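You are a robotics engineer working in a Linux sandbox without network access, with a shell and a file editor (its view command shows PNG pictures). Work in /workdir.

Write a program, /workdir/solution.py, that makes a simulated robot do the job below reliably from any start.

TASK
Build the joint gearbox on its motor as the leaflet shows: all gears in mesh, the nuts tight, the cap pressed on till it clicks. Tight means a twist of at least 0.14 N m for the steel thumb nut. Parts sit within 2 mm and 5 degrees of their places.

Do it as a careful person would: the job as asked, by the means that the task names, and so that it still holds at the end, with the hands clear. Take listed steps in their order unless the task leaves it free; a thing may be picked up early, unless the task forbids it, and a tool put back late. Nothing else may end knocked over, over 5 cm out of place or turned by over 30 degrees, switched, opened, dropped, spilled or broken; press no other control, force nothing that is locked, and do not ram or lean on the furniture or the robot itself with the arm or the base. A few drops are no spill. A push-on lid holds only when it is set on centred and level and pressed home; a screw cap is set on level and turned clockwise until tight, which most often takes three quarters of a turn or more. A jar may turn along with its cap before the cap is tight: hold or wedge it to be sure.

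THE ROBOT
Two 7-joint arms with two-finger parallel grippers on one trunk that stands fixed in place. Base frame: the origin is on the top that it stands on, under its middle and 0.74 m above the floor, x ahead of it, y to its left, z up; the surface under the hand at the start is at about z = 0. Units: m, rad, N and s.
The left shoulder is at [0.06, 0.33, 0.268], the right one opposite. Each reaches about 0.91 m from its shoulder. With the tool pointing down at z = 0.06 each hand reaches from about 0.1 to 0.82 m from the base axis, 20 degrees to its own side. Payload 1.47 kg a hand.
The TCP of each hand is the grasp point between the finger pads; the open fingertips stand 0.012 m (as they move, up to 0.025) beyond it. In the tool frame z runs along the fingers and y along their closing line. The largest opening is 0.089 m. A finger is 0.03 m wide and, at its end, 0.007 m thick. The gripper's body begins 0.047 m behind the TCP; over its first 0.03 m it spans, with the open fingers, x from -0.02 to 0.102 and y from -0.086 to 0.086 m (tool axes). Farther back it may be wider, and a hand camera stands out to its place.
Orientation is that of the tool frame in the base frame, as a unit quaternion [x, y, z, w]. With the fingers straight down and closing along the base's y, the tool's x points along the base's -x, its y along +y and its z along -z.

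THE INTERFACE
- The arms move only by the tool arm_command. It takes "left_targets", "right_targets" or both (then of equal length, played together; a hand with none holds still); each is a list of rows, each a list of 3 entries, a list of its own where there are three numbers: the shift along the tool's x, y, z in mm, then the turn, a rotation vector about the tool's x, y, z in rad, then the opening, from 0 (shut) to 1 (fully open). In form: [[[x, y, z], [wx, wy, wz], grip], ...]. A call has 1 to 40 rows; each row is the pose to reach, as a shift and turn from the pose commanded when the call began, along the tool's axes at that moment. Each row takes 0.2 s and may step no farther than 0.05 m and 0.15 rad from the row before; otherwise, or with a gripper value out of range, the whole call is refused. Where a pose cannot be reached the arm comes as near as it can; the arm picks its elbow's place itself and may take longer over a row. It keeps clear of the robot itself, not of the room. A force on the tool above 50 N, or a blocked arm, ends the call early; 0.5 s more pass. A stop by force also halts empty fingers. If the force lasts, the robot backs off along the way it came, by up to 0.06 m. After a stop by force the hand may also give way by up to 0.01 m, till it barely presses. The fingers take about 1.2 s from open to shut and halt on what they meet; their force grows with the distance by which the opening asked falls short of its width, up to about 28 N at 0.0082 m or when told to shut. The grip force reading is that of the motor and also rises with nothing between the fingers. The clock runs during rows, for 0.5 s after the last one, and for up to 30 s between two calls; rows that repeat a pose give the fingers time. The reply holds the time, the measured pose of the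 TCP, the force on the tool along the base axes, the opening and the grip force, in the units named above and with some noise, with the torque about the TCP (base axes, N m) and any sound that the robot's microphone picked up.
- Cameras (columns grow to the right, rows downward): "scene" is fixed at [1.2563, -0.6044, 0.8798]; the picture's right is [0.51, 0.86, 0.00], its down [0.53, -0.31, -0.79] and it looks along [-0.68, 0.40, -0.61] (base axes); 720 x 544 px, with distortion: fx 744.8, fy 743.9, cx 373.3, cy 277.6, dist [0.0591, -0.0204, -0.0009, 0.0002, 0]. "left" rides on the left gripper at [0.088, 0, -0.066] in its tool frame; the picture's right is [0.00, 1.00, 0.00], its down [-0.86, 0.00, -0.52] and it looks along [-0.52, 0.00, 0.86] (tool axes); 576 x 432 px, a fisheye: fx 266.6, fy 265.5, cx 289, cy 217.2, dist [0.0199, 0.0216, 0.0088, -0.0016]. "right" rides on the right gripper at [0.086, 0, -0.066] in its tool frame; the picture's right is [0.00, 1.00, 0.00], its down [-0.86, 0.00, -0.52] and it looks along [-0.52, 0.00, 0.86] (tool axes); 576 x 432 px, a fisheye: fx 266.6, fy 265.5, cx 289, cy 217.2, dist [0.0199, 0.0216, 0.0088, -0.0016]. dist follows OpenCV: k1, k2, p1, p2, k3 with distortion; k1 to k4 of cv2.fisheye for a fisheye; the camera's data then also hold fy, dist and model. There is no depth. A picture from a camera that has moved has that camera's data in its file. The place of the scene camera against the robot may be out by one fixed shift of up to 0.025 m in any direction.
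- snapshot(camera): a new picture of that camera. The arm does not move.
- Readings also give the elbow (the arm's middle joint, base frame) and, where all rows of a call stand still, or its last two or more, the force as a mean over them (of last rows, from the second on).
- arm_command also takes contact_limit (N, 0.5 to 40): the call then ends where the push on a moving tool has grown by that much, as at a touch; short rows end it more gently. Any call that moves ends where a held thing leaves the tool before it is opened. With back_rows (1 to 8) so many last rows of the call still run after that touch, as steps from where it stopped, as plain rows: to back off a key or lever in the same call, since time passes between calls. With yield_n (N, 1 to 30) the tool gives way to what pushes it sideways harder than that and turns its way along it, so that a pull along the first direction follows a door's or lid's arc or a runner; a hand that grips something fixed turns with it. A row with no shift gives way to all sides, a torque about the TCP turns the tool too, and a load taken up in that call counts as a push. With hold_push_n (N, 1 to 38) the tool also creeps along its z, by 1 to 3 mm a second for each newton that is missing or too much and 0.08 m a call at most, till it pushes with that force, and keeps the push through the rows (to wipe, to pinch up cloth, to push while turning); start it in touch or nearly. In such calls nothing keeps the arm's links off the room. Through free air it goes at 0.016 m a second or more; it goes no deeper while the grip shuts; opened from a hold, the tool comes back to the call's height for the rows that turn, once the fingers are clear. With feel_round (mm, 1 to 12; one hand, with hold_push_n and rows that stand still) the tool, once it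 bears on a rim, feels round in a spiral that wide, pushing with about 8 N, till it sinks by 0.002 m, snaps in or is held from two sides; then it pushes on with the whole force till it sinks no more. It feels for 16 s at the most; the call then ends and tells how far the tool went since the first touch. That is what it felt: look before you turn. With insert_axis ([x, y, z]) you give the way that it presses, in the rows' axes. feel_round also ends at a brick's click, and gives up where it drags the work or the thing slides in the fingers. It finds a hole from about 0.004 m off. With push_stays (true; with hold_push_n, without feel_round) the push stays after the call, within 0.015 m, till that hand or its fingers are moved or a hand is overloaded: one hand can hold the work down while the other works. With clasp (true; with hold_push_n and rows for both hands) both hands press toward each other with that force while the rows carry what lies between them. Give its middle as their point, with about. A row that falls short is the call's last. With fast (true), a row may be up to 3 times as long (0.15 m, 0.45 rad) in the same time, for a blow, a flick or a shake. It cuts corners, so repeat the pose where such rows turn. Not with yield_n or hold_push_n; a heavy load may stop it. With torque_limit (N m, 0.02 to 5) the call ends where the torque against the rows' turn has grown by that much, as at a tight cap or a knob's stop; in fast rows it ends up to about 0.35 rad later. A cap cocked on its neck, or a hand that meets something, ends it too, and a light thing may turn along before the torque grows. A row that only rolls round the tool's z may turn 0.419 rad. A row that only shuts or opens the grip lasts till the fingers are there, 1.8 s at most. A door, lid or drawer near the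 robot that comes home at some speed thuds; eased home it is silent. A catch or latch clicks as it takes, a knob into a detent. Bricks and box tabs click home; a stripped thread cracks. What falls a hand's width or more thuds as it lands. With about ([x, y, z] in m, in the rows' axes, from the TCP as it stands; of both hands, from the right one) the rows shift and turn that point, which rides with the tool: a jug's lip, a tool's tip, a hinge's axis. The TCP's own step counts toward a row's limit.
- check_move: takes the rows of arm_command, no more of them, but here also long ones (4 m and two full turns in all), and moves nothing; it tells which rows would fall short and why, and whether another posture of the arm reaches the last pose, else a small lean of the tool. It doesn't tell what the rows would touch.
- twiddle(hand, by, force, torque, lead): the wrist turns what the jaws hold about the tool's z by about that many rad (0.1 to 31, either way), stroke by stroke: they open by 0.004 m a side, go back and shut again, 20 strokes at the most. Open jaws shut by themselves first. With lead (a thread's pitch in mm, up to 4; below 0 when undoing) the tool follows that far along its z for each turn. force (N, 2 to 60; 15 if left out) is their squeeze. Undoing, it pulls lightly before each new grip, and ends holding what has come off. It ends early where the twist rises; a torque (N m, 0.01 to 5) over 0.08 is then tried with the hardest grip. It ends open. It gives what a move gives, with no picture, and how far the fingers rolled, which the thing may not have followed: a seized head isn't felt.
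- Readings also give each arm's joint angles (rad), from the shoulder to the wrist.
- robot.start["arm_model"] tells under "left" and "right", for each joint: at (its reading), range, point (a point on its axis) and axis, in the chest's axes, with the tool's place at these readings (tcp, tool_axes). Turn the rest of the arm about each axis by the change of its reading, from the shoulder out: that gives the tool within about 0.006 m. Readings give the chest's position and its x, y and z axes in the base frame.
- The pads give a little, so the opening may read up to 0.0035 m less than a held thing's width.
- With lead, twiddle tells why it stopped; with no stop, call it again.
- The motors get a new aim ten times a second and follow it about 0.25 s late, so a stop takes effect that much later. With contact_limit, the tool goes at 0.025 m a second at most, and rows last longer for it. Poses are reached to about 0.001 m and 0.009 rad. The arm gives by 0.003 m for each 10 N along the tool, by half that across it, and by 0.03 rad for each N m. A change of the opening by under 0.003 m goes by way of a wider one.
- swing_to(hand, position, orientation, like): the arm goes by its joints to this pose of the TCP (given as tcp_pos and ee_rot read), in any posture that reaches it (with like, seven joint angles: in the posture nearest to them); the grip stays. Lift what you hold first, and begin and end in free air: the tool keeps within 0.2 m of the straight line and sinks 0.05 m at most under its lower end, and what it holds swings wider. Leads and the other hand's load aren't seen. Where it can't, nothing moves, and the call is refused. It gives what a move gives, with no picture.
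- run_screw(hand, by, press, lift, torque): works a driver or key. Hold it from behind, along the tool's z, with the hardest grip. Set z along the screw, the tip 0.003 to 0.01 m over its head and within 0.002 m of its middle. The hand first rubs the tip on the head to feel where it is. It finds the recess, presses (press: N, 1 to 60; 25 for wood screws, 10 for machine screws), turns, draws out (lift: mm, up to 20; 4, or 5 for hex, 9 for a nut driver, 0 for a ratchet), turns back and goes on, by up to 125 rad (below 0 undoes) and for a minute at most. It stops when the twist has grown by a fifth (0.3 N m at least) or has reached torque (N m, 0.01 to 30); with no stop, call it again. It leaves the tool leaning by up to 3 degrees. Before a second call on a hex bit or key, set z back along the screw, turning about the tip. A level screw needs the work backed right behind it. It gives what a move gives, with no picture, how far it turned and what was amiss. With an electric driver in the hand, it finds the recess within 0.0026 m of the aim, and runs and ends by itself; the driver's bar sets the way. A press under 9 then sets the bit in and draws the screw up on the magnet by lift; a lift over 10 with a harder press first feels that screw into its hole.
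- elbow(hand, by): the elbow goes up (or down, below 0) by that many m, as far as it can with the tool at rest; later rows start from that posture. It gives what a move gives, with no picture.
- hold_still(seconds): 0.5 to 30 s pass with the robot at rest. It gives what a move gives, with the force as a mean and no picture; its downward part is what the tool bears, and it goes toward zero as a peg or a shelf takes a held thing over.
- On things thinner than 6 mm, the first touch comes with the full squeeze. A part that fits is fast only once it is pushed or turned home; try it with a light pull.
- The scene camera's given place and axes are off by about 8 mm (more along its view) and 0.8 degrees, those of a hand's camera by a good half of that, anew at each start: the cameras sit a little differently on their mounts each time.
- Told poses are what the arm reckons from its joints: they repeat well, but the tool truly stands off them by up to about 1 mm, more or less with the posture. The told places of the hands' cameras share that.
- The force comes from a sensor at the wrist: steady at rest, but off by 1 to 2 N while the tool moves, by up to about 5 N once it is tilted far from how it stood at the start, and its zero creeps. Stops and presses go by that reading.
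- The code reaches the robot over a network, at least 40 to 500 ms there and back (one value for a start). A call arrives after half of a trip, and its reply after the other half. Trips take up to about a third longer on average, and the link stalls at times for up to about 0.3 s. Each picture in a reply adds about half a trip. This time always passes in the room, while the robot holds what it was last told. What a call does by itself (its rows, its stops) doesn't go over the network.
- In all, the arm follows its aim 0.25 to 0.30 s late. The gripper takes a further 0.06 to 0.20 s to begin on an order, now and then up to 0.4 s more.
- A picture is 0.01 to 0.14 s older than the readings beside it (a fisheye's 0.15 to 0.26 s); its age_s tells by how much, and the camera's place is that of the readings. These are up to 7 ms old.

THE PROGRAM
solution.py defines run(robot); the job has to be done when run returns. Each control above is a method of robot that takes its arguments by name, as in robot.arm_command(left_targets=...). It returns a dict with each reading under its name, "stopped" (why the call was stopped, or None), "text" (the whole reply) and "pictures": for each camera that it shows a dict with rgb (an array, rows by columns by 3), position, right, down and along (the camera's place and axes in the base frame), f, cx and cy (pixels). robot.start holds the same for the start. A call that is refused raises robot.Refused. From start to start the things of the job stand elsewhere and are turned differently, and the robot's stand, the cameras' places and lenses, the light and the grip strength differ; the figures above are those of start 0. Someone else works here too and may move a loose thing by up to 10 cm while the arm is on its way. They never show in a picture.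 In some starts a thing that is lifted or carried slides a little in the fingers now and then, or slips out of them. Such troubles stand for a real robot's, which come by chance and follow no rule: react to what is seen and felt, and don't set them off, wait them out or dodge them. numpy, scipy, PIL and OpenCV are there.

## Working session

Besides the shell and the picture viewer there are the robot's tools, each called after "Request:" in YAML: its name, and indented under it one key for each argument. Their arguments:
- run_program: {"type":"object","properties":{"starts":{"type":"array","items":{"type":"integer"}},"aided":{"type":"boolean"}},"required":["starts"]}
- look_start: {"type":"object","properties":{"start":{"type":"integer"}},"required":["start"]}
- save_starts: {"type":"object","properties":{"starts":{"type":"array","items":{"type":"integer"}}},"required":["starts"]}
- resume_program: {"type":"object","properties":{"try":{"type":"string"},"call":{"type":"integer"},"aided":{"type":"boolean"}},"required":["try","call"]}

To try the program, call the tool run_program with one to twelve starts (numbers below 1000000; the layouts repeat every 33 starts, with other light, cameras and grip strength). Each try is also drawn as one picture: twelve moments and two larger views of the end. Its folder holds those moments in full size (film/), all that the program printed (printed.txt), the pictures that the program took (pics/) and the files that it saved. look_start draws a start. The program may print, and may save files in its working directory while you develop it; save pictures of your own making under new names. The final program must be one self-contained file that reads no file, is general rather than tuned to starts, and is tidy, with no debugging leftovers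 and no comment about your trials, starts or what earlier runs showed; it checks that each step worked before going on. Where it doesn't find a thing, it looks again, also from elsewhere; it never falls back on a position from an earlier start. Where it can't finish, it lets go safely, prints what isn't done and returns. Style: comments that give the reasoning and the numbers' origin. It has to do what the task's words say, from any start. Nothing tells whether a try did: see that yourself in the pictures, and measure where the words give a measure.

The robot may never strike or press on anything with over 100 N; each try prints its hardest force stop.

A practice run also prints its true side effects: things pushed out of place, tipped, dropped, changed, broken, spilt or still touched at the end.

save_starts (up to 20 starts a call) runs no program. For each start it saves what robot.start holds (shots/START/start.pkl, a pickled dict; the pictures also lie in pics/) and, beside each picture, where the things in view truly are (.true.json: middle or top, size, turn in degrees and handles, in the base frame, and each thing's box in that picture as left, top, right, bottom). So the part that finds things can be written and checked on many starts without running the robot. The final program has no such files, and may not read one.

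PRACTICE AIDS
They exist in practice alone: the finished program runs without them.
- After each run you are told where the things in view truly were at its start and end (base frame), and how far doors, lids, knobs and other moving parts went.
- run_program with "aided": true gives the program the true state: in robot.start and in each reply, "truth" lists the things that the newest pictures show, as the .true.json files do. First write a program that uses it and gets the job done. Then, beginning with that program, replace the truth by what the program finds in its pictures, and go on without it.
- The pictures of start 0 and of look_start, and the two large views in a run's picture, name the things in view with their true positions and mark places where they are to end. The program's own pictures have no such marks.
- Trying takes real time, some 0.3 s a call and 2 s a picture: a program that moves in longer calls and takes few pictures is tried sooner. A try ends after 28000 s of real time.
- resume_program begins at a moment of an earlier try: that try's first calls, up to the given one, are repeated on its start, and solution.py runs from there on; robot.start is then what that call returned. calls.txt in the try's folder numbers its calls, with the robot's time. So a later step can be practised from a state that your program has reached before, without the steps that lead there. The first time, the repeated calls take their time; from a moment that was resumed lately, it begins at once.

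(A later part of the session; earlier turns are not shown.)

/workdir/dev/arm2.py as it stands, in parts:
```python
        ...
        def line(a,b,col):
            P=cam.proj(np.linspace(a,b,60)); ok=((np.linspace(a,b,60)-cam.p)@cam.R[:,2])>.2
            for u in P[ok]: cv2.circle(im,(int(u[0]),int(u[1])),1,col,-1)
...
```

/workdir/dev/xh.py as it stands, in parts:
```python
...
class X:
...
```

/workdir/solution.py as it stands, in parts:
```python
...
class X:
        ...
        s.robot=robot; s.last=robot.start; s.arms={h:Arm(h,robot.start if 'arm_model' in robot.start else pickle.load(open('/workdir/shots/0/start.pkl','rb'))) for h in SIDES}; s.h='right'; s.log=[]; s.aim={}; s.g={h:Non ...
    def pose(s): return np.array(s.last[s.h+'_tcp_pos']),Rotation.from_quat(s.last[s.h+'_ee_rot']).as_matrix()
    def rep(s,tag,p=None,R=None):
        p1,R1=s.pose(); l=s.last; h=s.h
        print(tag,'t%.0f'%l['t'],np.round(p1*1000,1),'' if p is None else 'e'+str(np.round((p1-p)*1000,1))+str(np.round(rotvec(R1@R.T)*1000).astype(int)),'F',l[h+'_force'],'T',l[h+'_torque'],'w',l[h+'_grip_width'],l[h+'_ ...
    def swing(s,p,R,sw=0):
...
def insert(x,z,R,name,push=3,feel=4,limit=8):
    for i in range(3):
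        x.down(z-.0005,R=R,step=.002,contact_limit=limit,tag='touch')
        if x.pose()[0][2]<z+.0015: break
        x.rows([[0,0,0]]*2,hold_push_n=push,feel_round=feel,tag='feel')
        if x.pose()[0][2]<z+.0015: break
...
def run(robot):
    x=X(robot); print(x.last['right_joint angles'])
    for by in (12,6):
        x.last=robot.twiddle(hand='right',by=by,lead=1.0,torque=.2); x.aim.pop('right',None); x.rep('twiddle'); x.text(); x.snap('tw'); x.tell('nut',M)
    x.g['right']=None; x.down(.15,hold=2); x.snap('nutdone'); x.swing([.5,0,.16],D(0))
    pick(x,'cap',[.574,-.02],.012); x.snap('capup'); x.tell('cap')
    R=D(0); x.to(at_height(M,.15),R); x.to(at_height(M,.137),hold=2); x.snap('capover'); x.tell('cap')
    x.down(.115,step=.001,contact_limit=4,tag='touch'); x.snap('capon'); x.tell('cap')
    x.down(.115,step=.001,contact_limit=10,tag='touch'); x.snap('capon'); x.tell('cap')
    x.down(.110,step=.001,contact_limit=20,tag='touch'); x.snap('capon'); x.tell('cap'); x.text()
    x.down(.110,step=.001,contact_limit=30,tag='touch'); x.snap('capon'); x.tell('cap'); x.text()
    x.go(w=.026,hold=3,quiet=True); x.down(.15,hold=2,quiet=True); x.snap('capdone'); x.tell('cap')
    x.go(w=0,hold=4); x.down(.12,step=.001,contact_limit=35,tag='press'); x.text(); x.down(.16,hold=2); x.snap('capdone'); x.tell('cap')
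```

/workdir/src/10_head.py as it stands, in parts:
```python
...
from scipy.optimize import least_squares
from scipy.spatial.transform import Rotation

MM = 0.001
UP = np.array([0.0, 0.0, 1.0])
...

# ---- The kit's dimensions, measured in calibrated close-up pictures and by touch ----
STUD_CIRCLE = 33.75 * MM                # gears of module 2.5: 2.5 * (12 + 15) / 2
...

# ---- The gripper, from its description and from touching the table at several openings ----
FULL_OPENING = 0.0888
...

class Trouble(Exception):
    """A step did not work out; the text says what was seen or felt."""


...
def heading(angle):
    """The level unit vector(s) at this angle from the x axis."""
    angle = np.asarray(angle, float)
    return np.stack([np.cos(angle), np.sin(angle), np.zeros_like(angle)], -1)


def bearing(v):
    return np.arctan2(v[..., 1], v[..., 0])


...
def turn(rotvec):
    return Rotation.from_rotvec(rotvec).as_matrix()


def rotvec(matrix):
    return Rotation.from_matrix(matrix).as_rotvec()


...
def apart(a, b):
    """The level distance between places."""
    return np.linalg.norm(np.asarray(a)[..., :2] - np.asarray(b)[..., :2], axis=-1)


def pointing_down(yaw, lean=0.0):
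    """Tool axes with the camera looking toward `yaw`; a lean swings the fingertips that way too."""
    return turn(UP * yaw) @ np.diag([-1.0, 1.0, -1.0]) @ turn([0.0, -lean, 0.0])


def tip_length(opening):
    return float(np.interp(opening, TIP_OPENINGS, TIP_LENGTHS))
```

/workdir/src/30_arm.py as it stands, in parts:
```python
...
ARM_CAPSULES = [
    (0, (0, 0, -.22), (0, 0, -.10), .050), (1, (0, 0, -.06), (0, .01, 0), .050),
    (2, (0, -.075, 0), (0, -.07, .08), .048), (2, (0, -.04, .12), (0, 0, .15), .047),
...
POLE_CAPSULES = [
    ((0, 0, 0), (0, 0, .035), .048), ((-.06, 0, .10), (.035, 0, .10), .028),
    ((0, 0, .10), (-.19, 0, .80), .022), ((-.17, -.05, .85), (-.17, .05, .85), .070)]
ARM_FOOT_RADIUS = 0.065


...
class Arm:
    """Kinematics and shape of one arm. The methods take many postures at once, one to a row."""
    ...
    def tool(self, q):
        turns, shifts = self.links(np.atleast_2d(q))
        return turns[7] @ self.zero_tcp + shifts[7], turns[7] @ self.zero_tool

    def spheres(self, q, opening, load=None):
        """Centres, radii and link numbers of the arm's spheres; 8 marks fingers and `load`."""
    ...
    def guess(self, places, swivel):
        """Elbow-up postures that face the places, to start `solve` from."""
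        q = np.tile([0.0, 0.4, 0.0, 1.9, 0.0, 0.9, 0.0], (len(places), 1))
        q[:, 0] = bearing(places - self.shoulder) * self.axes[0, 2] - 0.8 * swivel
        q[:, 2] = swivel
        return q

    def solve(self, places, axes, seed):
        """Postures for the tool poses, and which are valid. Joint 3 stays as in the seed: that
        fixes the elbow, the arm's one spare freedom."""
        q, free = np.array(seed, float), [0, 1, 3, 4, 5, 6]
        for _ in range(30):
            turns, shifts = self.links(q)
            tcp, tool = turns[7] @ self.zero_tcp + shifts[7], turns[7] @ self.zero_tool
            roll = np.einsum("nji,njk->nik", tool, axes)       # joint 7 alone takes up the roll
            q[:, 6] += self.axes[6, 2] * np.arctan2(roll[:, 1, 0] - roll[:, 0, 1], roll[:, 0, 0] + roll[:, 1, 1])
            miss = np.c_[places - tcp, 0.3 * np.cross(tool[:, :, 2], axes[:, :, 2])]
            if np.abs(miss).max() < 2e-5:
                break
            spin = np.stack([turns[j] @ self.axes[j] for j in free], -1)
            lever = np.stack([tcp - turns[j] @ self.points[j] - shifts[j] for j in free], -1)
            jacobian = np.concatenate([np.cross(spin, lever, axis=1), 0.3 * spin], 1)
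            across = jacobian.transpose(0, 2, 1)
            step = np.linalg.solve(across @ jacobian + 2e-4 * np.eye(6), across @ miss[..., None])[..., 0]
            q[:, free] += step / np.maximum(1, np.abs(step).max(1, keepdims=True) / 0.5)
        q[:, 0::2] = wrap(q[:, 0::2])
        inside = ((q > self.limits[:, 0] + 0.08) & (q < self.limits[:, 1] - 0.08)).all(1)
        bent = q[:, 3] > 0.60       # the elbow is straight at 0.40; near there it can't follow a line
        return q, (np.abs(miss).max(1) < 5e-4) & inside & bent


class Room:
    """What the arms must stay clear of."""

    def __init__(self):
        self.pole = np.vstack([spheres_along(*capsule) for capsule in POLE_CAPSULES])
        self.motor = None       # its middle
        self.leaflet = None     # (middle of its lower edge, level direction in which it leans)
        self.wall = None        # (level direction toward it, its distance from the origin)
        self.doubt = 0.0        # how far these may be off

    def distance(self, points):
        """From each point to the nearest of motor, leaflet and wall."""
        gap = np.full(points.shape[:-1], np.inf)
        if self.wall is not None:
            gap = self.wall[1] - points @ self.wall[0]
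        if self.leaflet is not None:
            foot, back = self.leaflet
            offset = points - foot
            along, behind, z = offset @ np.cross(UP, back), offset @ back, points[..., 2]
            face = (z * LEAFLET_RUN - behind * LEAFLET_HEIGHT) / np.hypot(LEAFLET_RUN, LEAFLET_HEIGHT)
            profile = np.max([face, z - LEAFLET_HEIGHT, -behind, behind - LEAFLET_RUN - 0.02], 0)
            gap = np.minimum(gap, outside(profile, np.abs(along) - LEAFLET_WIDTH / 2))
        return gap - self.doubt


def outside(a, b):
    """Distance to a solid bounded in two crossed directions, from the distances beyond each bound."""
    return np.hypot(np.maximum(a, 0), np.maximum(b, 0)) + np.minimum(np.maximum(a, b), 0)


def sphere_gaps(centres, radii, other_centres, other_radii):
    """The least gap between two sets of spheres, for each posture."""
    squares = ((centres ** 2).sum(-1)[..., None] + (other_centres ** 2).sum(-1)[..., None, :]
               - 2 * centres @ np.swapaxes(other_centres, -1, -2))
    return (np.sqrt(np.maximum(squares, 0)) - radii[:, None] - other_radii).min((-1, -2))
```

View /workdir/pics/v2.png

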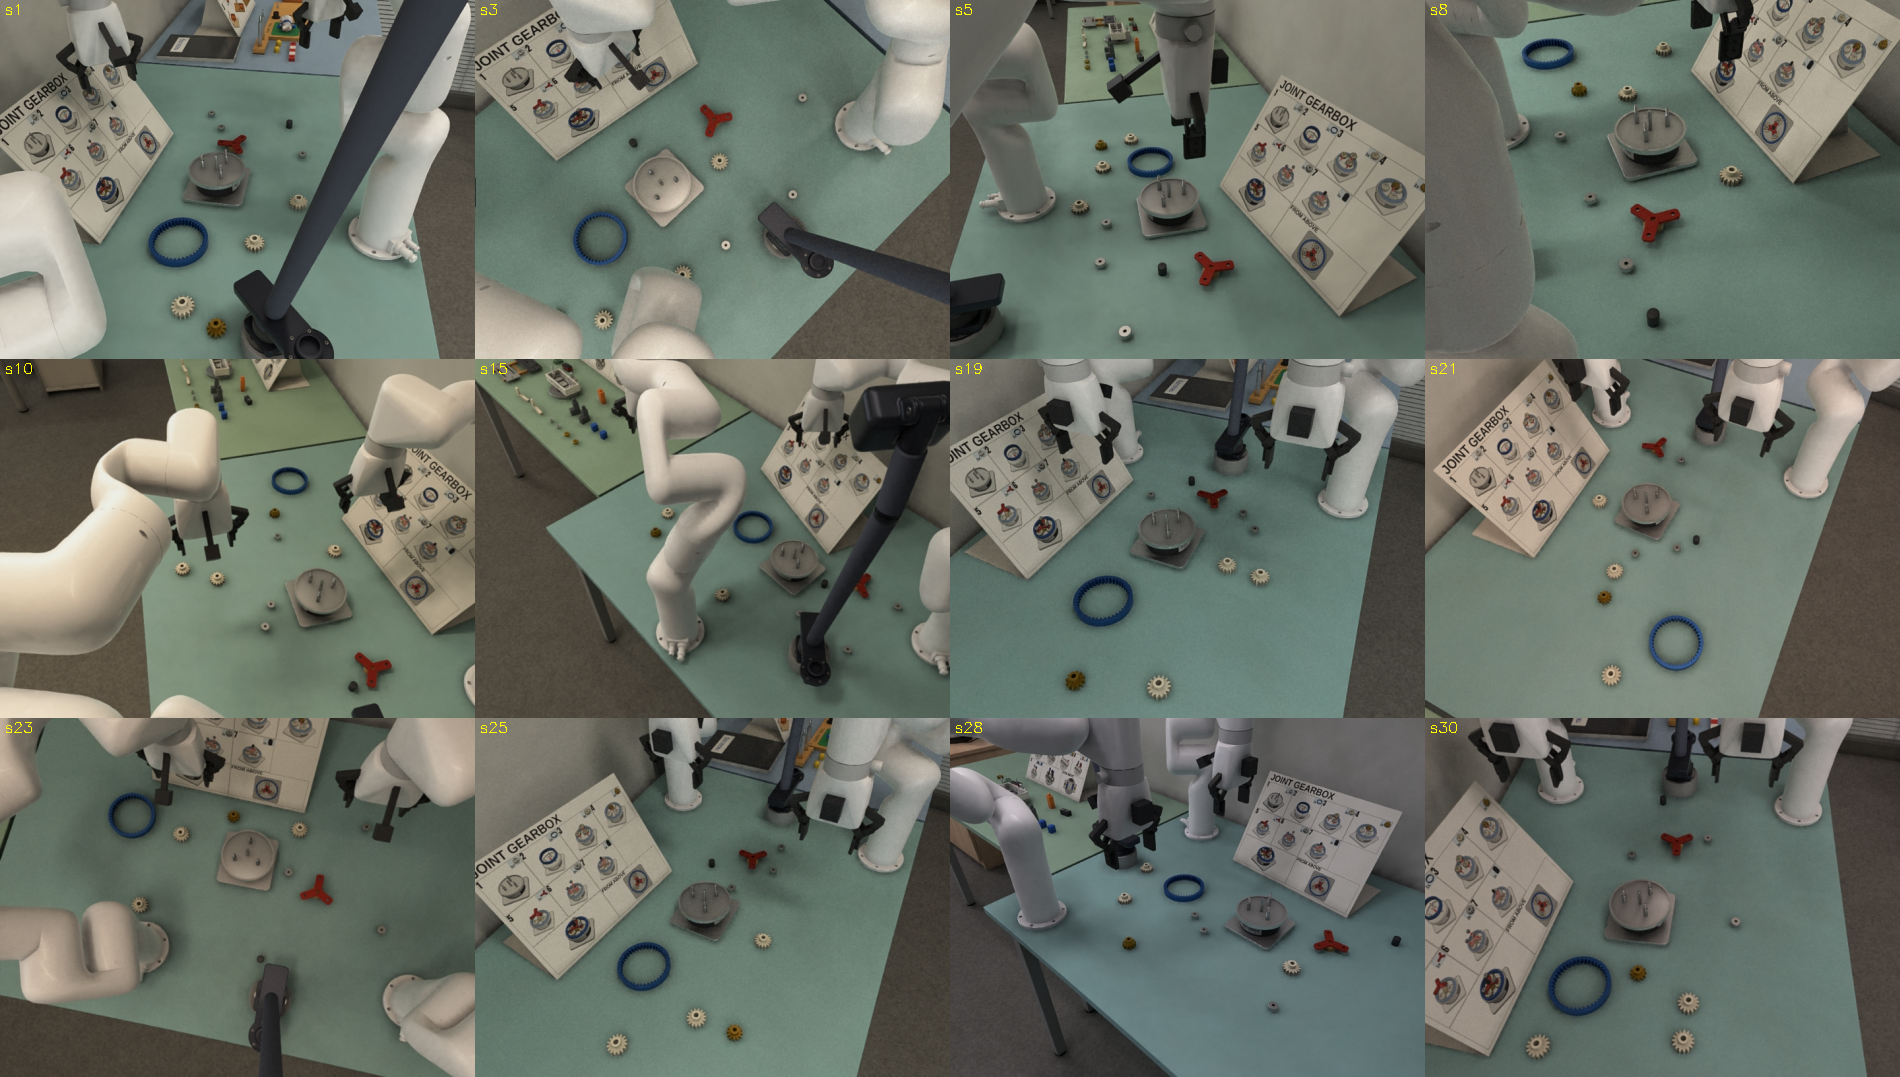

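```bash
cd /workdir; cat > dev/t8.py <<'E'
def run(robot):
    x=X(robot)
    print(robot.start['arm_model']['right']['range'])
    for rows in ([[[0,0,50],[0,0,0],.5]],[[[0,0,50],[0,0,0],.5],[[-500,0,50],[0,0,0],.5]],[[[300,-60,100],[0,0,0],.5]]):
        r=robot.check_move(right_targets=rows); print(r)
    try: print(robot.swing_to(hand='right',position=[1.2,0,.2],orientation=[0,1,0,0])['stopped'])
    except robot.Refused as e: print('refused',e)
    r=robot.snapshot(camera='right'); print({k:v for k,v in r.items() if k not in('pictures','truth')}, {k:v for k,v in r['pictures']['right'].items() if k!='rgb'})
E
cat src/10_head.py src/30_arm.py dev/xh.py dev/t8.py > solution.py
```

```text
(no output)
```

Request:
run_program:
  starts: [0]
  aided: true

```text
start 0: the program ran to its end; ended at 1 s after 5 calls; force stops 0; side effects: none; picture: runs/018_start0/film.png
truly, at the start (base frame, m): ring gear middle [0.192, 0.06, 0.009], turned 19.0 degrees; planet gear middle [0.207, -0.22, 0.012], turned -96.0 degrees; planet gear middle [0.275, -0.174, 0.012], turned 0.0 degrees; planet gear middle [0.5, -0.108, 0.012], turned -27.0 degrees; sun gear middle [0.376, -0.124, 0.012], turned -125.0 degrees; carrier plate middle [0.594, 0.153, 0.017], turned 5.0 degrees; steel thumb nut middle [0.739, -0.086, 0.007], turned 159.0 degrees; steel thumb nut middle [0.682, -0.043, 0.007], turned -137.0 degrees; steel thumb nut middle [0.612, -0.093, 0.007], turned 81.0 degrees; shaft cap middle [0.574, -0.02, 0.011], turned -105.0 degrees; joint motor middle [0.43, 0.03, 0.047], turned 0.0 degrees; gearbox leaflet middle [0.432, 0.339, 0.133], turned -5.0 degrees; round wooden block middle [0.595, 0.146, 0.007], turned -97.0 degrees
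truly, at the end (base frame, m): ring gear middle [0.192, 0.06, 0.009], turned 19.0 degrees; planet gear middle [0.207, -0.22, 0.012], turned -96.0 degrees; planet gear middle [0.275, -0.174, 0.012], turned 0.0 degrees; planet gear middle [0.5, -0.108, 0.012], turned -27.0 degrees; sun gear middle [0.376, -0.124, 0.012], turned -125.0 degrees; carrier plate middle [0.594, 0.153, 0.017], turned 5.0 degrees; steel thumb nut middle [0.739, -0.086, 0.007], turned 159.0 degrees; steel thumb nut middle [0.682, -0.043, 0.007], turned -137.0 degrees; steel thumb nut middle [0.612, -0.093, 0.007], turned 81.0 degrees; shaft cap middle [0.574, -0.02, 0.011], turned -105.0 degrees; joint motor middle [0.43, 0.03, 0.047], turned 0.0 degrees; gearbox leaflet middle [0.432, 0.339, 0.133], turned -5.0 degrees; round wooden block middle [0.595, 0.146, 0.007], turned -97.0 degrees
s the last pose from here)", 'right hand would fall short': "row 1 (row 1: the arm would meet the robot's body; short by 0.132 m and 0.0 rad; no clear posture reaches the last pose from here)", 'truth': [{'name': 'ring gear', 'centre': [0.192, 0.06, 0.009], 'size': [0.122, 0.122, 0.017], 'yaw': 19.0, 'tilt': 0, 'foot_top_z': [0.0, 0.017]}, {'name': 'planet gear', 'centre': [0.207, -0.22, 0.012], 'size': [0.041, 0.041, 0.023], 'yaw': -96.0, 'tilt': 0, 'foot_top_z': [0.0, 0.023]}, {'name': 'planet gear', 'centre': [0.275, -0.174, 0.012], 'size': [0.041, 0.041, 0.023], 'yaw': 0.0, 'tilt': 0, 'foot_top_z': [0.0, 0.023]}, {'name': 'planet gear', 'centre': [0.5, -0.108, 0.012], 'size': [0.041, 0.041, 0.023], 'yaw': -27.0, 'tilt': 0, 'foot_top_z': [0.0, 0.023]}, {'name': 'sun gear', 'centre': [0.376, -0.124, 0.012], 'size': [0.034, 0.034, 0.023], 'yaw': -125.0, 'tilt': 0, 'foot_top_z': [0.0, 0.023]}, {'name': 'carrier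 plate', 'centre': [0.594, 0.153, 0.017], 'size': [0.088, 0.076, 0.006], 'yaw': 5.0, 'tilt': 0, 'foot_top_z': [0.014, 0.02]}, {'name': 'steel thumb nut', 'centre': [0.739, -0.086, 0.007], 'size': [0.021, 0.02, 0.013], 'yaw': 159.0, 'tilt': 0, 'foot_top_z': [0.0, 0.013]}, {'name': 'steel thumb nut', 'centre': [0.682, -0.043, 0.007], 'size': [0.021, 0.02, 0.013], 'yaw': -137.0, 'tilt': 0, 'foot_top_z': [0.0, 0.013]}, {'name': 'steel thumb nut', 'centre': [0.612, -0.093, 0.007], 'size': [0.021, 0.02, 0.013], 'yaw': 81.0, 'tilt': 0, 'foot_top_z': [0.0, 0.013]}, {'name': 'shaft cap', 'centre': [0.574, -0.02, 0.011], 'size': [0.018, 0.018, 0.022], 'yaw': -105.0, 'tilt': 0, 'foot_top_z': [0.0, 0.022]}, {'name': 'joint motor', 'centre': [0.43, 0.03, 0.047], 'size': [0.14, 0.14, 0.094], 'yaw': 0.0, 'tilt': 0, 'foot_top_z': [0.0, 0.094]}, {'name': 'gearbox leaflet', 'centre': [0.432, 0.339, 0.133], 'size': [0.42, 0.193, 0.265], 'yaw': -5.0, 'tilt': 0, 'foot_top_z': [0.0, 0.265]}, {'name': 'round wooden block', 'centre': [0.595, 0.146, 0.007], 'size': [0.032, 0.032, 0.014], 'yaw': -97.0, 'tilt': 0, 'foot_top_z': [0.0, 0.014]}], 'pictures': {}}
refused it found no way there; nothing moved
{'stopped': None, 'text': 'taken', 'taken': ''} {'position': array([ 0.302 , -0.2512,  0.3644]), 'right': array([ 9.e-04,  1.e+00, -5.e-04]), 'down': array([ 8.547e-01, -5.000e-04,  5.192e-01]), 'along': array([ 0.5192, -0.0009, -0.8547]), 'f': 266.6, 'cx': 289.0, 'cy': 217.2, 'fy': 265.5, 'dist': array([ 0.0199,  0.0216,  0.0088, -0.0016]), 'model': 'fisheye', 'age_s': 0.215}
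```

```bash
cd /workdir; cut -c1-520 runs/018_start0/printed.txt | head -4 | sed "s/'truth.*//"
```

```text
[[-3.05433, 3.05433], [-2.02458, 2.05949], [-3.05433, 3.05433], [-0.05236, 3.15905], [-3.05433, 3.05433], [-1.65806, 3.10669], [-3.05433, 3.05433]]
{'stopped': None, 'text': 'every row is in reach', 'every row is in reach': '', 
{'stopped': None, 'text': 'right hand would fall short: row 2 (row 2: joint 1 at its end (1 is at the shoulder); short by 0.15 m and 0.0 rad; no clear posture reaches the last pose from here)', 'right hand would fall short': 'row 2 (row 2: joint 1 at its end (1 is at the shoulder); short by 0.15 m and 0.0 rad; no clear posture reaches the last pose from here)', 
{'stopped': None, 'text': "right hand would fall short: row 1 (row 1: the arm would meet the robot's body; short by 0.132 m and 0.0 rad; no clear posture reaches the last pose from here)", 'right hand would fall short': "row 1 (row 1: the arm would meet the robot's body; short by 0.132 m and 0.0 rad; no clear posture reaches the last pose from here)", 
```

```bash
cd /workdir; python - <<'E'
s=open('src/10_head.py').read()
a=s.index("# ---- The kit's dimensions"); b=s.index("# ---- The gripper, from")
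s=s[:a]+'''# ---- The motor and the leaflet, measured in calibrated close-up pictures and by touch ----
STUD_CIRCLE = 33.75 * MM                # gears of module 2.5: 2.5 * (12 + 15) / 2
RIM_OUTER, RIM_INNER = 66.2 * MM, 61.65 * MM
RIM_TOP, TRAY_FLOOR = 56.1 * MM, 52.0 * MM
PIN_RADIUS, SHOULDER = 5.0 * MM, 76.0 * MM          # the plain part of a stud, for the planet
THREAD_RADIUS, STUD_TOP = 3.0 * MM, 92.8 * MM
SHAFT_RADIUS, SHAFT_TOP = 4.0 * MM, 94.0 * MM
PLATE_HALF, PLATE_TOP = 70.0 * MM, 10.0 * MM        # the motor's square foot
LEAFLET_WIDTH, LEAFLET_RUN, LEAFLET_HEIGHT = 0.42, 0.175, 0.265     # a sheet that leans back
THIRD = 2 * np.pi / 3

'''+s[b:]
s=s.replace('''class Trouble(Exception):''','''@dataclass(frozen=True)
class Kind:
    """A kind of part, measured like the motor. Heights count from the part's foot."""
    name: str
    radius: float
    height: float
    repeats: int        # how often its shape repeats in one turn; 0 if it is round
    width: float        # between the pads that hold it
    tips: float         # how high the fingertips hold it
    home: float         # the height of its foot in the finished gearbox

    @property
    def period(self):
        return 2 * np.pi / max(self.repeats, 1)


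# Gears are held by the hub, just over the teeth; the ring by its wall, clear of the tray's rim;
# the carrier by one arm; a nut by its head; the cap above where the nuts will stand beside it.
RING = Kind("ring gear", 61 * MM, 17 * MM, 42, 11.6 * MM, 6.5 * MM, TRAY_FLOOR)
PLANET = Kind("planet gear", 20.8 * MM, 23 * MM, 15, 18.6 * MM, 14 * MM, TRAY_FLOOR)
SUN = Kind("sun gear", 17 * MM, 23 * MM, 12, 18.1 * MM, 14 * MM, TRAY_FLOOR)
CARRIER = Kind("carrier plate", 46 * MM, 6 * MM, 3, 20 * MM, 0.3 * MM, SHOULDER)
NUT = Kind("thumb nut", 10.5 * MM, 13 * MM, 0, 21 * MM, 5.5 * MM, SHOULDER + CARRIER.height)
CAP = Kind("shaft cap", 9 * MM, 22 * MM, 0, 17.8 * MM, 14 * MM, SHOULDER + CARRIER.height)
KINDS = (RING, PLANET, SUN, CARRIER, NUT, CAP)
BLOCK_HEIGHT = 14 * MM      # the carrier is laid out on a wooden block


@dataclass(eq=False)
class Part:
    kind: Kind
    place: np.ndarray       # the middle of its foot
    angle: float = 0.0      # toward a tooth, a gap of the ring or an arm of the carrier


class Trouble(Exception):''')
s=s.replace("from scipy.spatial.transform","from scipy.sparse.csgraph import dijkstra\nfrom scipy.spatial.transform")
s=s.replace('''def tip_length(opening):''','''def yaw_of(axes):
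    """The inverse of `pointing_down`, read from the closing line, which stays level."""
    return bearing(axes[..., 1]) - np.pi / 2


def tip_length(opening):''')
s=s.replace('''    return turn(UP * yaw) @ np.diag([-1.0, 1.0, -1.0]) @ turn([0.0, -lean, 0.0])''','''    return turn(np.multiply.outer(yaw, UP)) @ np.diag([-1.0, 1.0, -1.0]) @ turn([0.0, -lean, 0.0])''')
open('src/10_head.py','w').write(s)

s=open('src/30_arm.py').read()
a=s.index("class Room:")
s=s[:a]+'''class Room:
    """What the arms must stay clear of."""

    def __init__(self):
        self.motor = None       # a Motor
        self.leaflet = None     # (middle of its lower edge, level direction in which it leans)
        self.wall = None        # (level direction toward it, its distance from the origin)
        self.doubt = 0.0        # how far these three may be off
        self.parts = []         # what lies loose on the table

    def distance(self, points):
        """From each point to the nearest of wall, leaflet, motor and pole."""
        z = points[..., 2]
        foot, back = self.leaflet
        along, behind = (points - foot) @ np.cross(UP, back), (points - foot) @ back
        face = (z * LEAFLET_RUN - behind * LEAFLET_HEIGHT) / np.hypot(LEAFLET_RUN, LEAFLET_HEIGHT)
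        profile = np.max([face, z - LEAFLET_HEIGHT, -behind, behind - LEAFLET_RUN - 0.02], 0)
        square = np.abs((points - self.motor.middle) @ turn(UP * self.motor.square))[..., :2].max(-1)
        radial = apart(points, self.motor.middle)
        gaps = [self.wall[1] - points @ self.wall[0],
                outside(profile, np.abs(along) - LEAFLET_WIDTH / 2),
                outside(square - PLATE_HALF, z - PLATE_TOP),
                outside(radial - RIM_OUTER, z - TRAY_FLOOR - RING.height),
                outside(radial - CARRIER.radius, z - NUT.home - NUT.height)]
        pole = [capsule_distance(points, *capsule) for capsule in POLE_CAPSULES]
        return np.minimum(np.min(gaps, 0) - self.doubt, np.min(pole, 0))

    def part_distance(self, points, but=None):
        """From each point to the nearest loose part, each taken as a drum."""
        gaps = [outside(apart(points, part.place) - part.kind.radius,
                        points[..., 2] - part.place[2] - part.kind.height)
                for part in self.parts if part is not but]
        return np.min(gaps + [np.ones(points.shape[:-1])], 0)


def outside(a, b):
    """Distance to a solid bounded in two crossed directions, from the distances beyond each bound."""
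    return np.hypot(np.maximum(a, 0), np.maximum(b, 0)) + np.minimum(np.maximum(a, b), 0)


def capsule_distance(points, a, b, radius):
    offset, span = points - a, np.subtract(b, a)
    share = np.clip(offset @ span / (span @ span), 0, 1)
    return np.linalg.norm(offset - share[..., None] * span, axis=-1) - radius


def sphere_distance(points, centres, radii):
    """From each point to the nearest of these spheres."""
    squares = ((points ** 2).sum(-1)[..., None] + (centres ** 2).sum(-1)[..., None, :]
               - 2 * points @ np.swapaxes(centres, -1, -2))
    return (np.sqrt(np.maximum(squares, 0)) - radii).min(-1)
'''
s=s.replace('''        inside = ((q > self.limits[:, 0] + 0.08) & (q < self.limits[:, 1] - 0.08)).all(1)''','''        inside = ((q > self.limits[:, 0] + 0.12) & (q < self.limits[:, 1] - 0.12)).all(1)''')
s=s.replace("ARM_FOOT_RADIUS = 0.065\n","")
s=s.replace("    (0, (0, 0, -.22), (0, 0, -.10), .050), (1,","    (0, (0, 0, -.268), (0, 0, -.268), .068), (0, (0, 0, -.22), (0, 0, -.10), .050),\n    (1,")
open('src/30_arm.py','w').write(s)
s=open('src/10_head.py').read()
s=s.replace('''class Trouble(Exception):''','''@dataclass
class Motor:
    middle: np.ndarray      # on the table
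    square: float = 0.0     # the turn of its square foot
    stud: float = 0.0       # toward its first stud

    def seat(self, stud, z):
        """The place at height z on that stud, or on the shaft if `stud` is None."""
        return self.middle + UP * z + (0 if stud is None else STUD_CIRCLE * heading(self.stud + stud * THIRD))


class Trouble(Exception):''')
open('src/10_head.py','w').write(s)
E
cat > src/20_camera.py <<'E'
# ============================================= Pictures =============================================

class View:
    """A picture with its camera: turns places into pixels and pixels into rays."""

    def __init__(self, picture):
        self.rgb = picture["rgb"]
        self.place = np.array(picture["position"], float)
        self.axes = turn(rotvec(np.c_[picture["right"], picture["down"], picture["along"]]))
        self.focal = np.array([picture["f"], picture.get("fy", picture["f"])])
        self.centre = np.array([picture["cx"], picture["cy"]])
        self.fisheye = picture.get("model") == "fisheye"
        k = np.array(picture.get("dist", np.zeros(5)), float)
        self.lens = np.r_[(k if self.fisheye else k[[0, 1, 4]])[::-1], 1.0]     # p1, p2: under 0.5 px
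        self.told_axes, self.tcp = self.axes, None
        self.robot = (np.zeros((0, 3)), np.zeros(0))    # centres and radii of the robot's spheres

    def mount(self, mount):
        """Puts a hand camera where `mount` has it: its offset from the TCP, then its small turn."""
        self.place = self.tcp + self.told_axes @ mount[:3]
        self.axes = self.told_axes @ turn(mount[3:])

    def pixels(self, points):
        local = (points - self.place) @ self.axes
        across = np.hypot(local[..., 0], local[..., 1]) + 1e-12
        slope = np.minimum(np.arctan2(across, local[..., 2]), 1.5 if self.fisheye else 0.85)
        slope = slope if self.fisheye else np.tan(slope)
        scale = slope * np.polyval(self.lens, slope ** 2) / across
        return local[..., :2] * scale[..., None] * self.focal + self.centre

    def rays(self, pixels):
        flat = (pixels - self.centre) / self.focal
        slope = bent = np.linalg.norm(flat, axis=-1, keepdims=True) + 1e-12
        for _ in range(8):
            slope = bent / np.polyval(self.lens, slope ** 2)
        slope = slope if self.fisheye else np.arctan(slope)
        return np.concatenate([flat / bent * np.sin(slope), np.cos(slope)], -1) @ self.axes.T

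    def on_level(self, pixels, z):
        """Where the pixels' rays come down to height z; far away for those that never do."""
        rays = self.rays(pixels)
        return self.place + rays * ((self.place[2] - z) / np.maximum(-rays[..., 2:], 1e-3))

    def sample(self, image, points):
        """The float image's values at the places; zero outside the picture."""
        return sample(image, self.pixels(points))


def sample(image, pixels):
    count = pixels.size // 2
    grid = np.resize(pixels.astype(np.float32), (count // 1024 + 1, 1024, 2))   # remap limits a side
    values = cv2.remap(image, grid, None, cv2.INTER_LINEAR)
    return values.reshape(-1, *image.shape[2:])[:count].reshape(pixels.shape[:-1] + image.shape[2:])


E
cat > src/40_hand.py <<'E'
# ============================================== Moving ==============================================

# Clearances for the arm's links, the hand and the fingers: on the way, and when working on a part.
TRAVEL_MARGINS, WORK_MARGINS = (0.02, 0.02, 0.02), (0.015, 0.006, 0.002)
JOINT_WEIGHTS = np.array([1.0, 1.0, 0.8, 0.8, 0.4, 0.4, 0.15])      # roughly what each joint sweeps
SWIVELS = (0.0, 0.6, -0.6, 1.2, -1.2)                               # values to try for joint 3


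class Hand:
    """One arm with its gripper and camera."""

    def __init__(self, robot, side, room):
        self.robot, self.side, self.room, self.arm = robot, side, room, Arm(side, robot.start)
        self.other = None
        self.read(robot.start)
        self.aim, self.jaws = (self.place, self.axes), self.width   # what was last commanded
        self.held = None        # a Part, its place in tool axes and its angle from the tool's yaw
        self.motor = None       # the motor as this arm's own reckoning has it
        self.sounds = ""
        view = View(robot.start["pictures"][side])
        self.mount = np.r_[(view.place - self.place) @ view.axes, np.zeros(3)]

    # ---- Readings ----

    def read(self, reply):
        self.place = np.array(reply[self.side + "_tcp_pos"])
        self.axes = Rotation.from_quat(reply[self.side + "_ee_rot"]).as_matrix()
        self.q = np.array(reply[self.side + "_joint angles"])
        self.width = reply[self.side + "_grip_width"]

    def call(self, control, **arguments):
        try:
            reply = control(**arguments)
        except self.robot.Refused as refusal:
            raise Trouble(f"the robot refused a move: {refusal}") from refusal
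        self.read(reply)
        self.sounds += str(reply.get("heard", ""))
        return reply

    def shape(self, q=None, opening=None):
        """The spheres of the arm and of what it holds."""
        load = None
        if self.held is not None:
            kind, middle = self.held.kind, self.held.place - UP * self.held.kind.height / 2
            size = max(kind.height / 2, 0.012)
            load = np.c_[middle + max(kind.radius - size, 0) * heading(np.arange(8) * np.pi / 4), [size] * 8]
        return self.arm.spheres(self.q if q is None else q, self.width if opening is None else opening, load)

    def view(self, picture):
        view = View(picture)
        view.tcp = self.place
        view.mount(self.mount)
        return view

    # ---- Straight moves ----

    def rows(self, place, axes, step, rest):
        """Rows along a line from the commanded pose; 0.14 rad is just under a row's limit."""
        shift, spin = (place - self.aim[0]) @ self.aim[1], rotvec(self.aim[1].T @ axes)
        count = np.ceil(max(1, np.linalg.norm(shift) / step, np.linalg.norm(spin) / 0.14))
        count = int(min(count, 40 - rest))
        shares = np.minimum(np.arange(1, count + rest + 1) / count, 1)
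        grip = float(np.clip(self.jaws / FULL_OPENING, 0, 1))
        return {self.side + "_targets": [[(shift * s / MM).tolist(), (spin * s).tolist(), grip] for s in shares]}

    def move(self, place=None, axes=None, step=0.025, rest=0, **options):
        """One call along a line. Returns why it stopped early, or ""."""
        place = self.aim[0] if place is None else place
        axes = self.aim[1] if axes is None else axes
        reply = self.call(self.robot.arm_command, **self.rows(place, axes, step, rest), **options)
        stopped = reply["stopped"] or ""
        # Stops, pushes and short rows move the commanded pose; the measured one then stands for it.
        self.aim = (place, axes) if not stopped and self.is_at(place, axes) else (self.place, self.axes)
        if self.held is not None and self.jaws == 0 and self.width < self.held.kind.width / 2:
            name, self.held = self.held.kind.name, None
            raise Trouble(f"the {name} slipped out of the fingers")
        return stopped

    def is_at(self, place, axes):
        """Within what the arm is said to reach: about 1 mm and 0.009 rad."""
        return np.linalg.norm(self.place - place) < 1.6 * MM and np.linalg.norm(rotvec(self.axes.T @ axes)) < 0.014

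    def go(self, place, axes=None, **options):
        """Moves along a line and makes sure that the hand arrives."""
        axes = self.aim[1] if axes is None else axes
        for _ in range(3):
            stopped = self.move(place, axes, **options)
            if self.is_at(place, axes):
                return
            if stopped:
                break
        raise Trouble(f"the {self.side} hand stopped {np.linalg.norm(self.place - place) / MM:.0f} mm short")

    def can_go(self, place, axes):
        return "fall short" not in self.robot.check_move(**self.rows(place, axes, 0.025, 0))["text"]

    def grip(self, opening):
        self.jaws = opening
        self.move(rest=1)

    # ---- Planned moves ----

    def slack(self, q, opening=None, work=False, but=None):
        """For each posture and sphere, the clearance beyond its margin. On the way the table counts
        as high as the tallest part, for any that nobody has seen; at work only the known ones do."""
        centres, radii, links = self.shape(q, opening)
        moving, outer, inner = links >= 2, links >= 6, links <= 2
        gaps = self.room.distance(centres)
        if work:
            floor = np.where(links == 8, np.inf, centres[..., 2])
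            gaps = np.min([gaps, floor, self.room.part_distance(centres, but)], 0)
        else:
            gaps = np.minimum(gaps, centres[..., 2] - PLANET.height)
        theirs, their_radii, their_links = self.other.shape()
        fixed = their_links <= 1
        gaps = np.minimum(gaps, sphere_distance(centres, theirs[0, fixed], their_radii[fixed]))
        gaps[:, outer] = np.minimum(gaps[:, outer], sphere_distance(centres[:, outer], centres[:, inner], radii[inner]))
        margins = np.array(WORK_MARGINS if work else TRAVEL_MARGINS)[np.clip(links - 6, 0, 2)]
        return (gaps - radii - margins)[:, moving]

    def reach(self, places, axes, rise=0.0, opening=None, but=None, extra=0.0, clear=None):
        """The best of several tool poses, as (cost, index, posture `rise` above it), or None. The
        hand must be free to come straight down from there, to `clear` over the pose if given."""
        best = None
        for swivels in (SWIVELS[:1], SWIVELS[1:]):
            index = np.tile(np.arange(len(places)), len(swivels))
            seed = self.arm.guess(places[index], np.repeat(swivels, len(places)))
            upper, good = self.arm.solve(places[index] + UP * rise, axes[index], seed)
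            index, upper = index[good], upper[good]
            if len(index):
                lower, good = self.arm.solve(places[index], axes[index], upper)
                good &= np.abs(lower - upper).max(1) < 1.0
                checked = lower if clear is None else lower + (upper - lower) * clear / rise
                slack = np.minimum(self.slack(checked, opening, True, but).min(1), self.slack(upper, opening, True).min(1))
                cost = (np.broadcast_to(extra, len(places))[index] + np.abs(upper[:, 2])
                        + 0.5 * np.linalg.norm((upper - self.q) * JOINT_WEIGHTS, axis=1)
                        + 40 * np.maximum(0.015 - slack, 0) + np.maximum(np.abs(upper[:, 6]) - 2.5, 0))
                cost[~good | (slack < 0)] = np.inf
                if np.isfinite(cost.min()):
                    best = (cost.min(), index[cost.argmin()], upper[cost.argmin()])
                    break
        return best

    def folded(self):
        """Postures with the hand high and near its own shoulder, all round its front half."""
        grid = np.array(list(itertools.product(np.radians(np.arange(-120, 121, 15)), (0.28, 0.42), (0.34, 0.44))))
        places = self.arm.shoulder * [1, 1, 0] + heading(grid[:, 0]) * grid[:, 1:2] + UP * grid[:, 2:]
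        q, good = self.arm.solve(places, pointing_down(grid[:, 0] + np.pi), self.arm.guess(places, 0.0))
        return q[good]

    def detours(self, ends):
        """Postures to pass through: the ends raised or with the elbow swung, and the folded ones."""
        found = [self.folded()]
        for q, far in (ends, ends[::-1]):
            place, axes = self.arm.tool(q)
            grid = np.array(list(itertools.product((0.0, 0.03, 0.07, 0.13, 0.22), (0.0, 0.5, 1.0))))
            seed = np.tile(q, (len(grid), 1))
            seed[:, 0], seed[:, 2] = q[0] + 0.8 * grid[:, 1] * q[2], q[2] * (1 - grid[:, 1])
            raised, good = self.arm.solve(place + UP * grid[:, :1], np.repeat(axes, len(grid), 0), seed)
            found += [raised[good], np.c_[raised[good, :6], np.full(good.sum(), far[6])]]
        return np.unique(np.vstack(found).round(2), axis=0)

    def route(self, goal, mind_other):
        """A chain of postures from here to `goal`, with free straight joint moves between them."""
        theirs, their_radii, _ = self.other.shape()

        def slack(q):
            result = self.slack(q)
            if mind_other:
                centres, radii, links = self.shape(q)
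                result = np.minimum(result, (sphere_distance(centres, theirs[0], their_radii) - radii - 0.03)[:, links >= 2])
            return result

        # Where an end is already tight, each sphere must only come no nearer than it is there.
        ends = np.array([self.q, goal])
        least = np.minimum(slack(ends).min(0) - 0.002, 0)
        if (slack(between(*ends)) >= least).all():
            return ends
        nodes = self.detours(ends)
        nodes = np.vstack([ends, nodes[(slack(nodes) >= least).all(1)]])
        cost = 0.3 + np.linalg.norm((nodes[:, None] - nodes) * JOINT_WEIGHTS, axis=-1)
        free = set()
        for _ in range(300):
            lengths, before = dijkstra(cost, indices=1, return_predecessors=True)
            if np.isinf(lengths[0]):
                break
            chain = [0]
            while chain[-1] != 1:
                chain.append(before[chain[-1]])
            for a, b in zip(chain, chain[1:]):
                if (a, b) not in free and not (slack(between(nodes[a], nodes[b])) >= least).all():
                    cost[a, b] = cost[b, a] = np.inf
                    break
                free.add((a, b))
            else:
                return nodes[chain]
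        raise Trouble(f"no free way was found for the {self.side} arm")

    def follow(self, chain):
        """Swings along the chain in pieces short enough that the robot takes them as they are."""
        for a, b in zip(chain, chain[1:]):
            pieces = int(np.ceil(max(np.abs(b - a)[:4].max() / 0.9, 0.01)))
            for q in np.linspace(a, b, pieces + 1)[1:]:
                (place,), (axes,) = self.arm.tool(q)
                reply = self.call(self.robot.swing_to, hand=self.side, position=place.tolist(),
                                  orientation=Rotation.from_matrix(axes).as_quat().tolist(), like=q.tolist())
                self.aim = (place, axes) if self.is_at(place, axes) else (self.place, self.axes)
                if self.held is not None and self.width < self.held.kind.width / 2:
                    name, self.held = self.held.kind.name, None
                    raise Trouble(f"the {name} slipped out of the fingers")
                if reply["stopped"] or np.linalg.norm(self.place - place) > 0.01:
                    raise Trouble(f"the {self.side} arm did not finish a swing: {reply['stopped']}")

    def travel(self, goal):
        """Goes to a posture, after the other arm has made way if it must."""
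        chain = self.route(goal, mind_other=False)
        swept = np.vstack([between(a, b)[::3] for a, b in zip(chain, chain[1:])] + [goal])
        centres, radii, links = self.shape(swept)
        keep = (links >= 3) & (radii > 0.015)
        self.other.make_way(centres[:, keep].reshape(-1, 3), np.tile(radii[keep], len(swept)))
        self.follow(self.route(goal, mind_other=True))

    def make_way(self, centres, radii):
        """Folds the arm away from these spheres. The robot steers an elbow off the other arm from
        about 0.1 m on, which would spoil the planned postures."""
        options = np.vstack([self.q, self.folded()])
        mine, my_radii, links = self.shape(options)
        gaps = np.array([(sphere_distance(m[links >= 3], centres, radii) - my_radii[links >= 3]).min() for m in mine])
        if gaps[0] > 0.1:
            return
        worth = np.minimum(gaps, 0.25) - 0.02 * np.linalg.norm((options - self.q) * JOINT_WEIGHTS, axis=1)
        worth[1:][self.slack(options[1:]).min(1) < 0] = -np.inf
        for best in np.argsort(-worth)[:5]:
            if worth[best] < worth[0] + 0.02:
                return
            try:
                chain = self.route(options[best], mind_other=True)
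            except Trouble:
                continue
            return self.follow(chain)


def between(a, b):
    """Postures along a straight joint move, so close that no sphere jumps more than about 25 mm."""
    return np.linspace(a, b, 2 + int(np.linalg.norm((b - a) * JOINT_WEIGHTS) / 0.03))


E
cat > dev/mk.sh <<'E'
#!/bin/bash
# mk.sh [extra dev files...]: builds solution.py from the sections
cd /workdir; cat src/[0-9]*.py "$@" > solution.py; cp solution.py dev/sol.py
E
chmod +x dev/mk.sh; dev/mk.sh; python -c "import sys; sys.path.insert(0,'dev'); import sol"; wc -l solution.py
```

```text
608 solution.py
```

```bash
cd /workdir; cat > dev/d0.py <<'E'
import sys,pickle,json,time; sys.path.insert(0,'/workdir/dev')
from sol import *
import sol
np.set_printoptions(precision=3,suppress=True,linewidth=190)
def start(s): return pickle.load(open(f'/workdir/shots/{s}/start.pkl','rb'))
def truth(s):
    out={}
    for c in ('scene','left','right'):
        for t in json.load(open(f'/workdir/shots/{s}/pics/000_{c}.true.json'))['things']: out[(t['name'],tuple(t['centre']))]=t
    return list(out.values())
def named(T,n): return [t for t in T if n in t['name']]
def save(name,rgb): cv2.imwrite(f'/workdir/pics/{name}.png',np.ascontiguousarray(rgb[...,::-1]))
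def grid(ims,cols):
    ims=[np.dstack([i]*3) if i.ndim==2 else i for i in ims]
    h=max(i.shape[0] for i in ims);w=max(i.shape[1] for i in ims)
    W=np.zeros((h*((len(ims)+cols-1)//cols),w*cols,3),np.uint8)
    for k,i in enumerate(ims): W[k//cols*h:k//cols*h+i.shape[0],k%cols*w:k%cols*w+i.shape[1]]=i
    return W
def u8(a): return np.clip(a,0,255).astype(np.uint8)
E
cat > dev/v4.py <<'E'
from d0 import *
ims=[]
for s in (3,21,23,28):
    d=start(s)
    for c in ('scene','left','right'):
        im=d['pictures'][c]['rgb']; L=np.log(cv2.GaussianBlur(im.astype(np.float32),(0,0),1)+8)
        u=L[...,1]-L[...,0]
        ims.append(cv2.resize(np.dstack([u8(u*400+100)]*3),(480,360),interpolation=cv2.INTER_AREA))
        if c=='right': ims.append(cv2.resize(im,(480,360),interpolation=cv2.INTER_AREA))
save('v2',grid(ims,4))
for s in range(0,37,3):
    d=start(s); T=truth(s); m=named(T,'motor')[0]
    for c in ('scene','left'):
        v=View(d['pictures'][c]); L=np.log(cv2.GaussianBlur(v.rgb.astype(np.float32),(0,0),1)+8)
        f=np.dstack([L[...,1]-L[...,0],L[...,2]-L[...,1],L[...,1]])
        a=v.sample(f,np.array(m['centre'])*[1,1,0]+.2*heading(np.arange(0,6.28,.1))); b=v.sample(f,np.array(m['centre'])*[1,1,0]+UP*.052+.02*heading(np.arange(0,6.28,.3)))
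        print(s,c,'table',np.median(a[a[:,2]>0],0),'motor',np.median(b,0),end=' | ')
    print()
E
cd dev; python v4.py
```

```text
0 scene table [ 0.105 -0.117  4.869] motor [-0.098 -0.105  4.633] | 0 left table [ 0.123 -0.104  4.814] motor [-0.113 -0.109  4.87 ] | 
3 scene table [ 0.163 -0.103  4.863] motor [-0.058 -0.101  5.01 ] | 3 left table [ 0.198 -0.117  4.925] motor [-0.005 -0.098  4.673] | 
6 scene table [ 0.044 -0.154  4.77 ] motor [-0.152 -0.14   4.585] | 6 left table [ 0.114 -0.113  4.81 ] motor [-0.118 -0.109  4.897] | 
9 scene table [ 0.216 -0.081  4.8  ] motor [ 0.023 -0.068  4.648] | 9 left table [ 0.144 -0.111  4.801] motor [-0.076 -0.098  5.014] | 
12 scene table [ 0.148 -0.111  4.891] motor [-0.056 -0.102  4.648] | 12 left table [ 0.125 -0.124  5.19 ] motor [-0.099 -0.112  5.326] | 
15 scene table [ 0.158 -0.112  4.545] motor [-0.046 -0.107  4.547] | 15 left table [ 0.15  -0.133  4.831] motor [-0.038 -0.117  4.659] | 
18 scene table [ 0.101 -0.129  4.626] motor [-0.089 -0.108  4.366] | 18 left table [ 0.087 -0.121  4.562] motor [-0.124 -0.111  4.384] | 
21 scene table [ 0.116 -0.101  4.914] motor [-0.09  -0.086  4.661] | 21 left table [ 0.12  -0.075  5.057] motor [-0.081 -0.081  4.877] | 
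24 scene table [ 0.099 -0.145  4.888] motor [-0.092 -0.129  4.664] | 24 left table [ 0.087 -0.154  4.87 ] motor [-0.127 -0.146  4.765] | 
27 scene table [ 0.156 -0.083  4.902] motor [-0.031 -0.066  4.702] | 27 left table [ 0.143 -0.069  4.812] motor [-0.08  -0.065  5.006] | 
30 scene table [ 0.146 -0.057  4.709] motor [-0.079 -0.05   4.591] | 30 left table [ 0.166 -0.047  4.958] motor [-0.046 -0.054  4.776] | 
33 scene table [ 0.122 -0.141  4.738] motor [-0.078 -0.131  4.536] | 33 left table [ 0.169 -0.126  4.744] motor [-0.063 -0.121  4.977] | 
36 scene table [ 0.201 -0.02   4.718] motor [-0.022 -0.021  4.821] | 36 left table [ 0.182 -0.025  4.805] motor [-0.031 -0.017  4.606] | 
```

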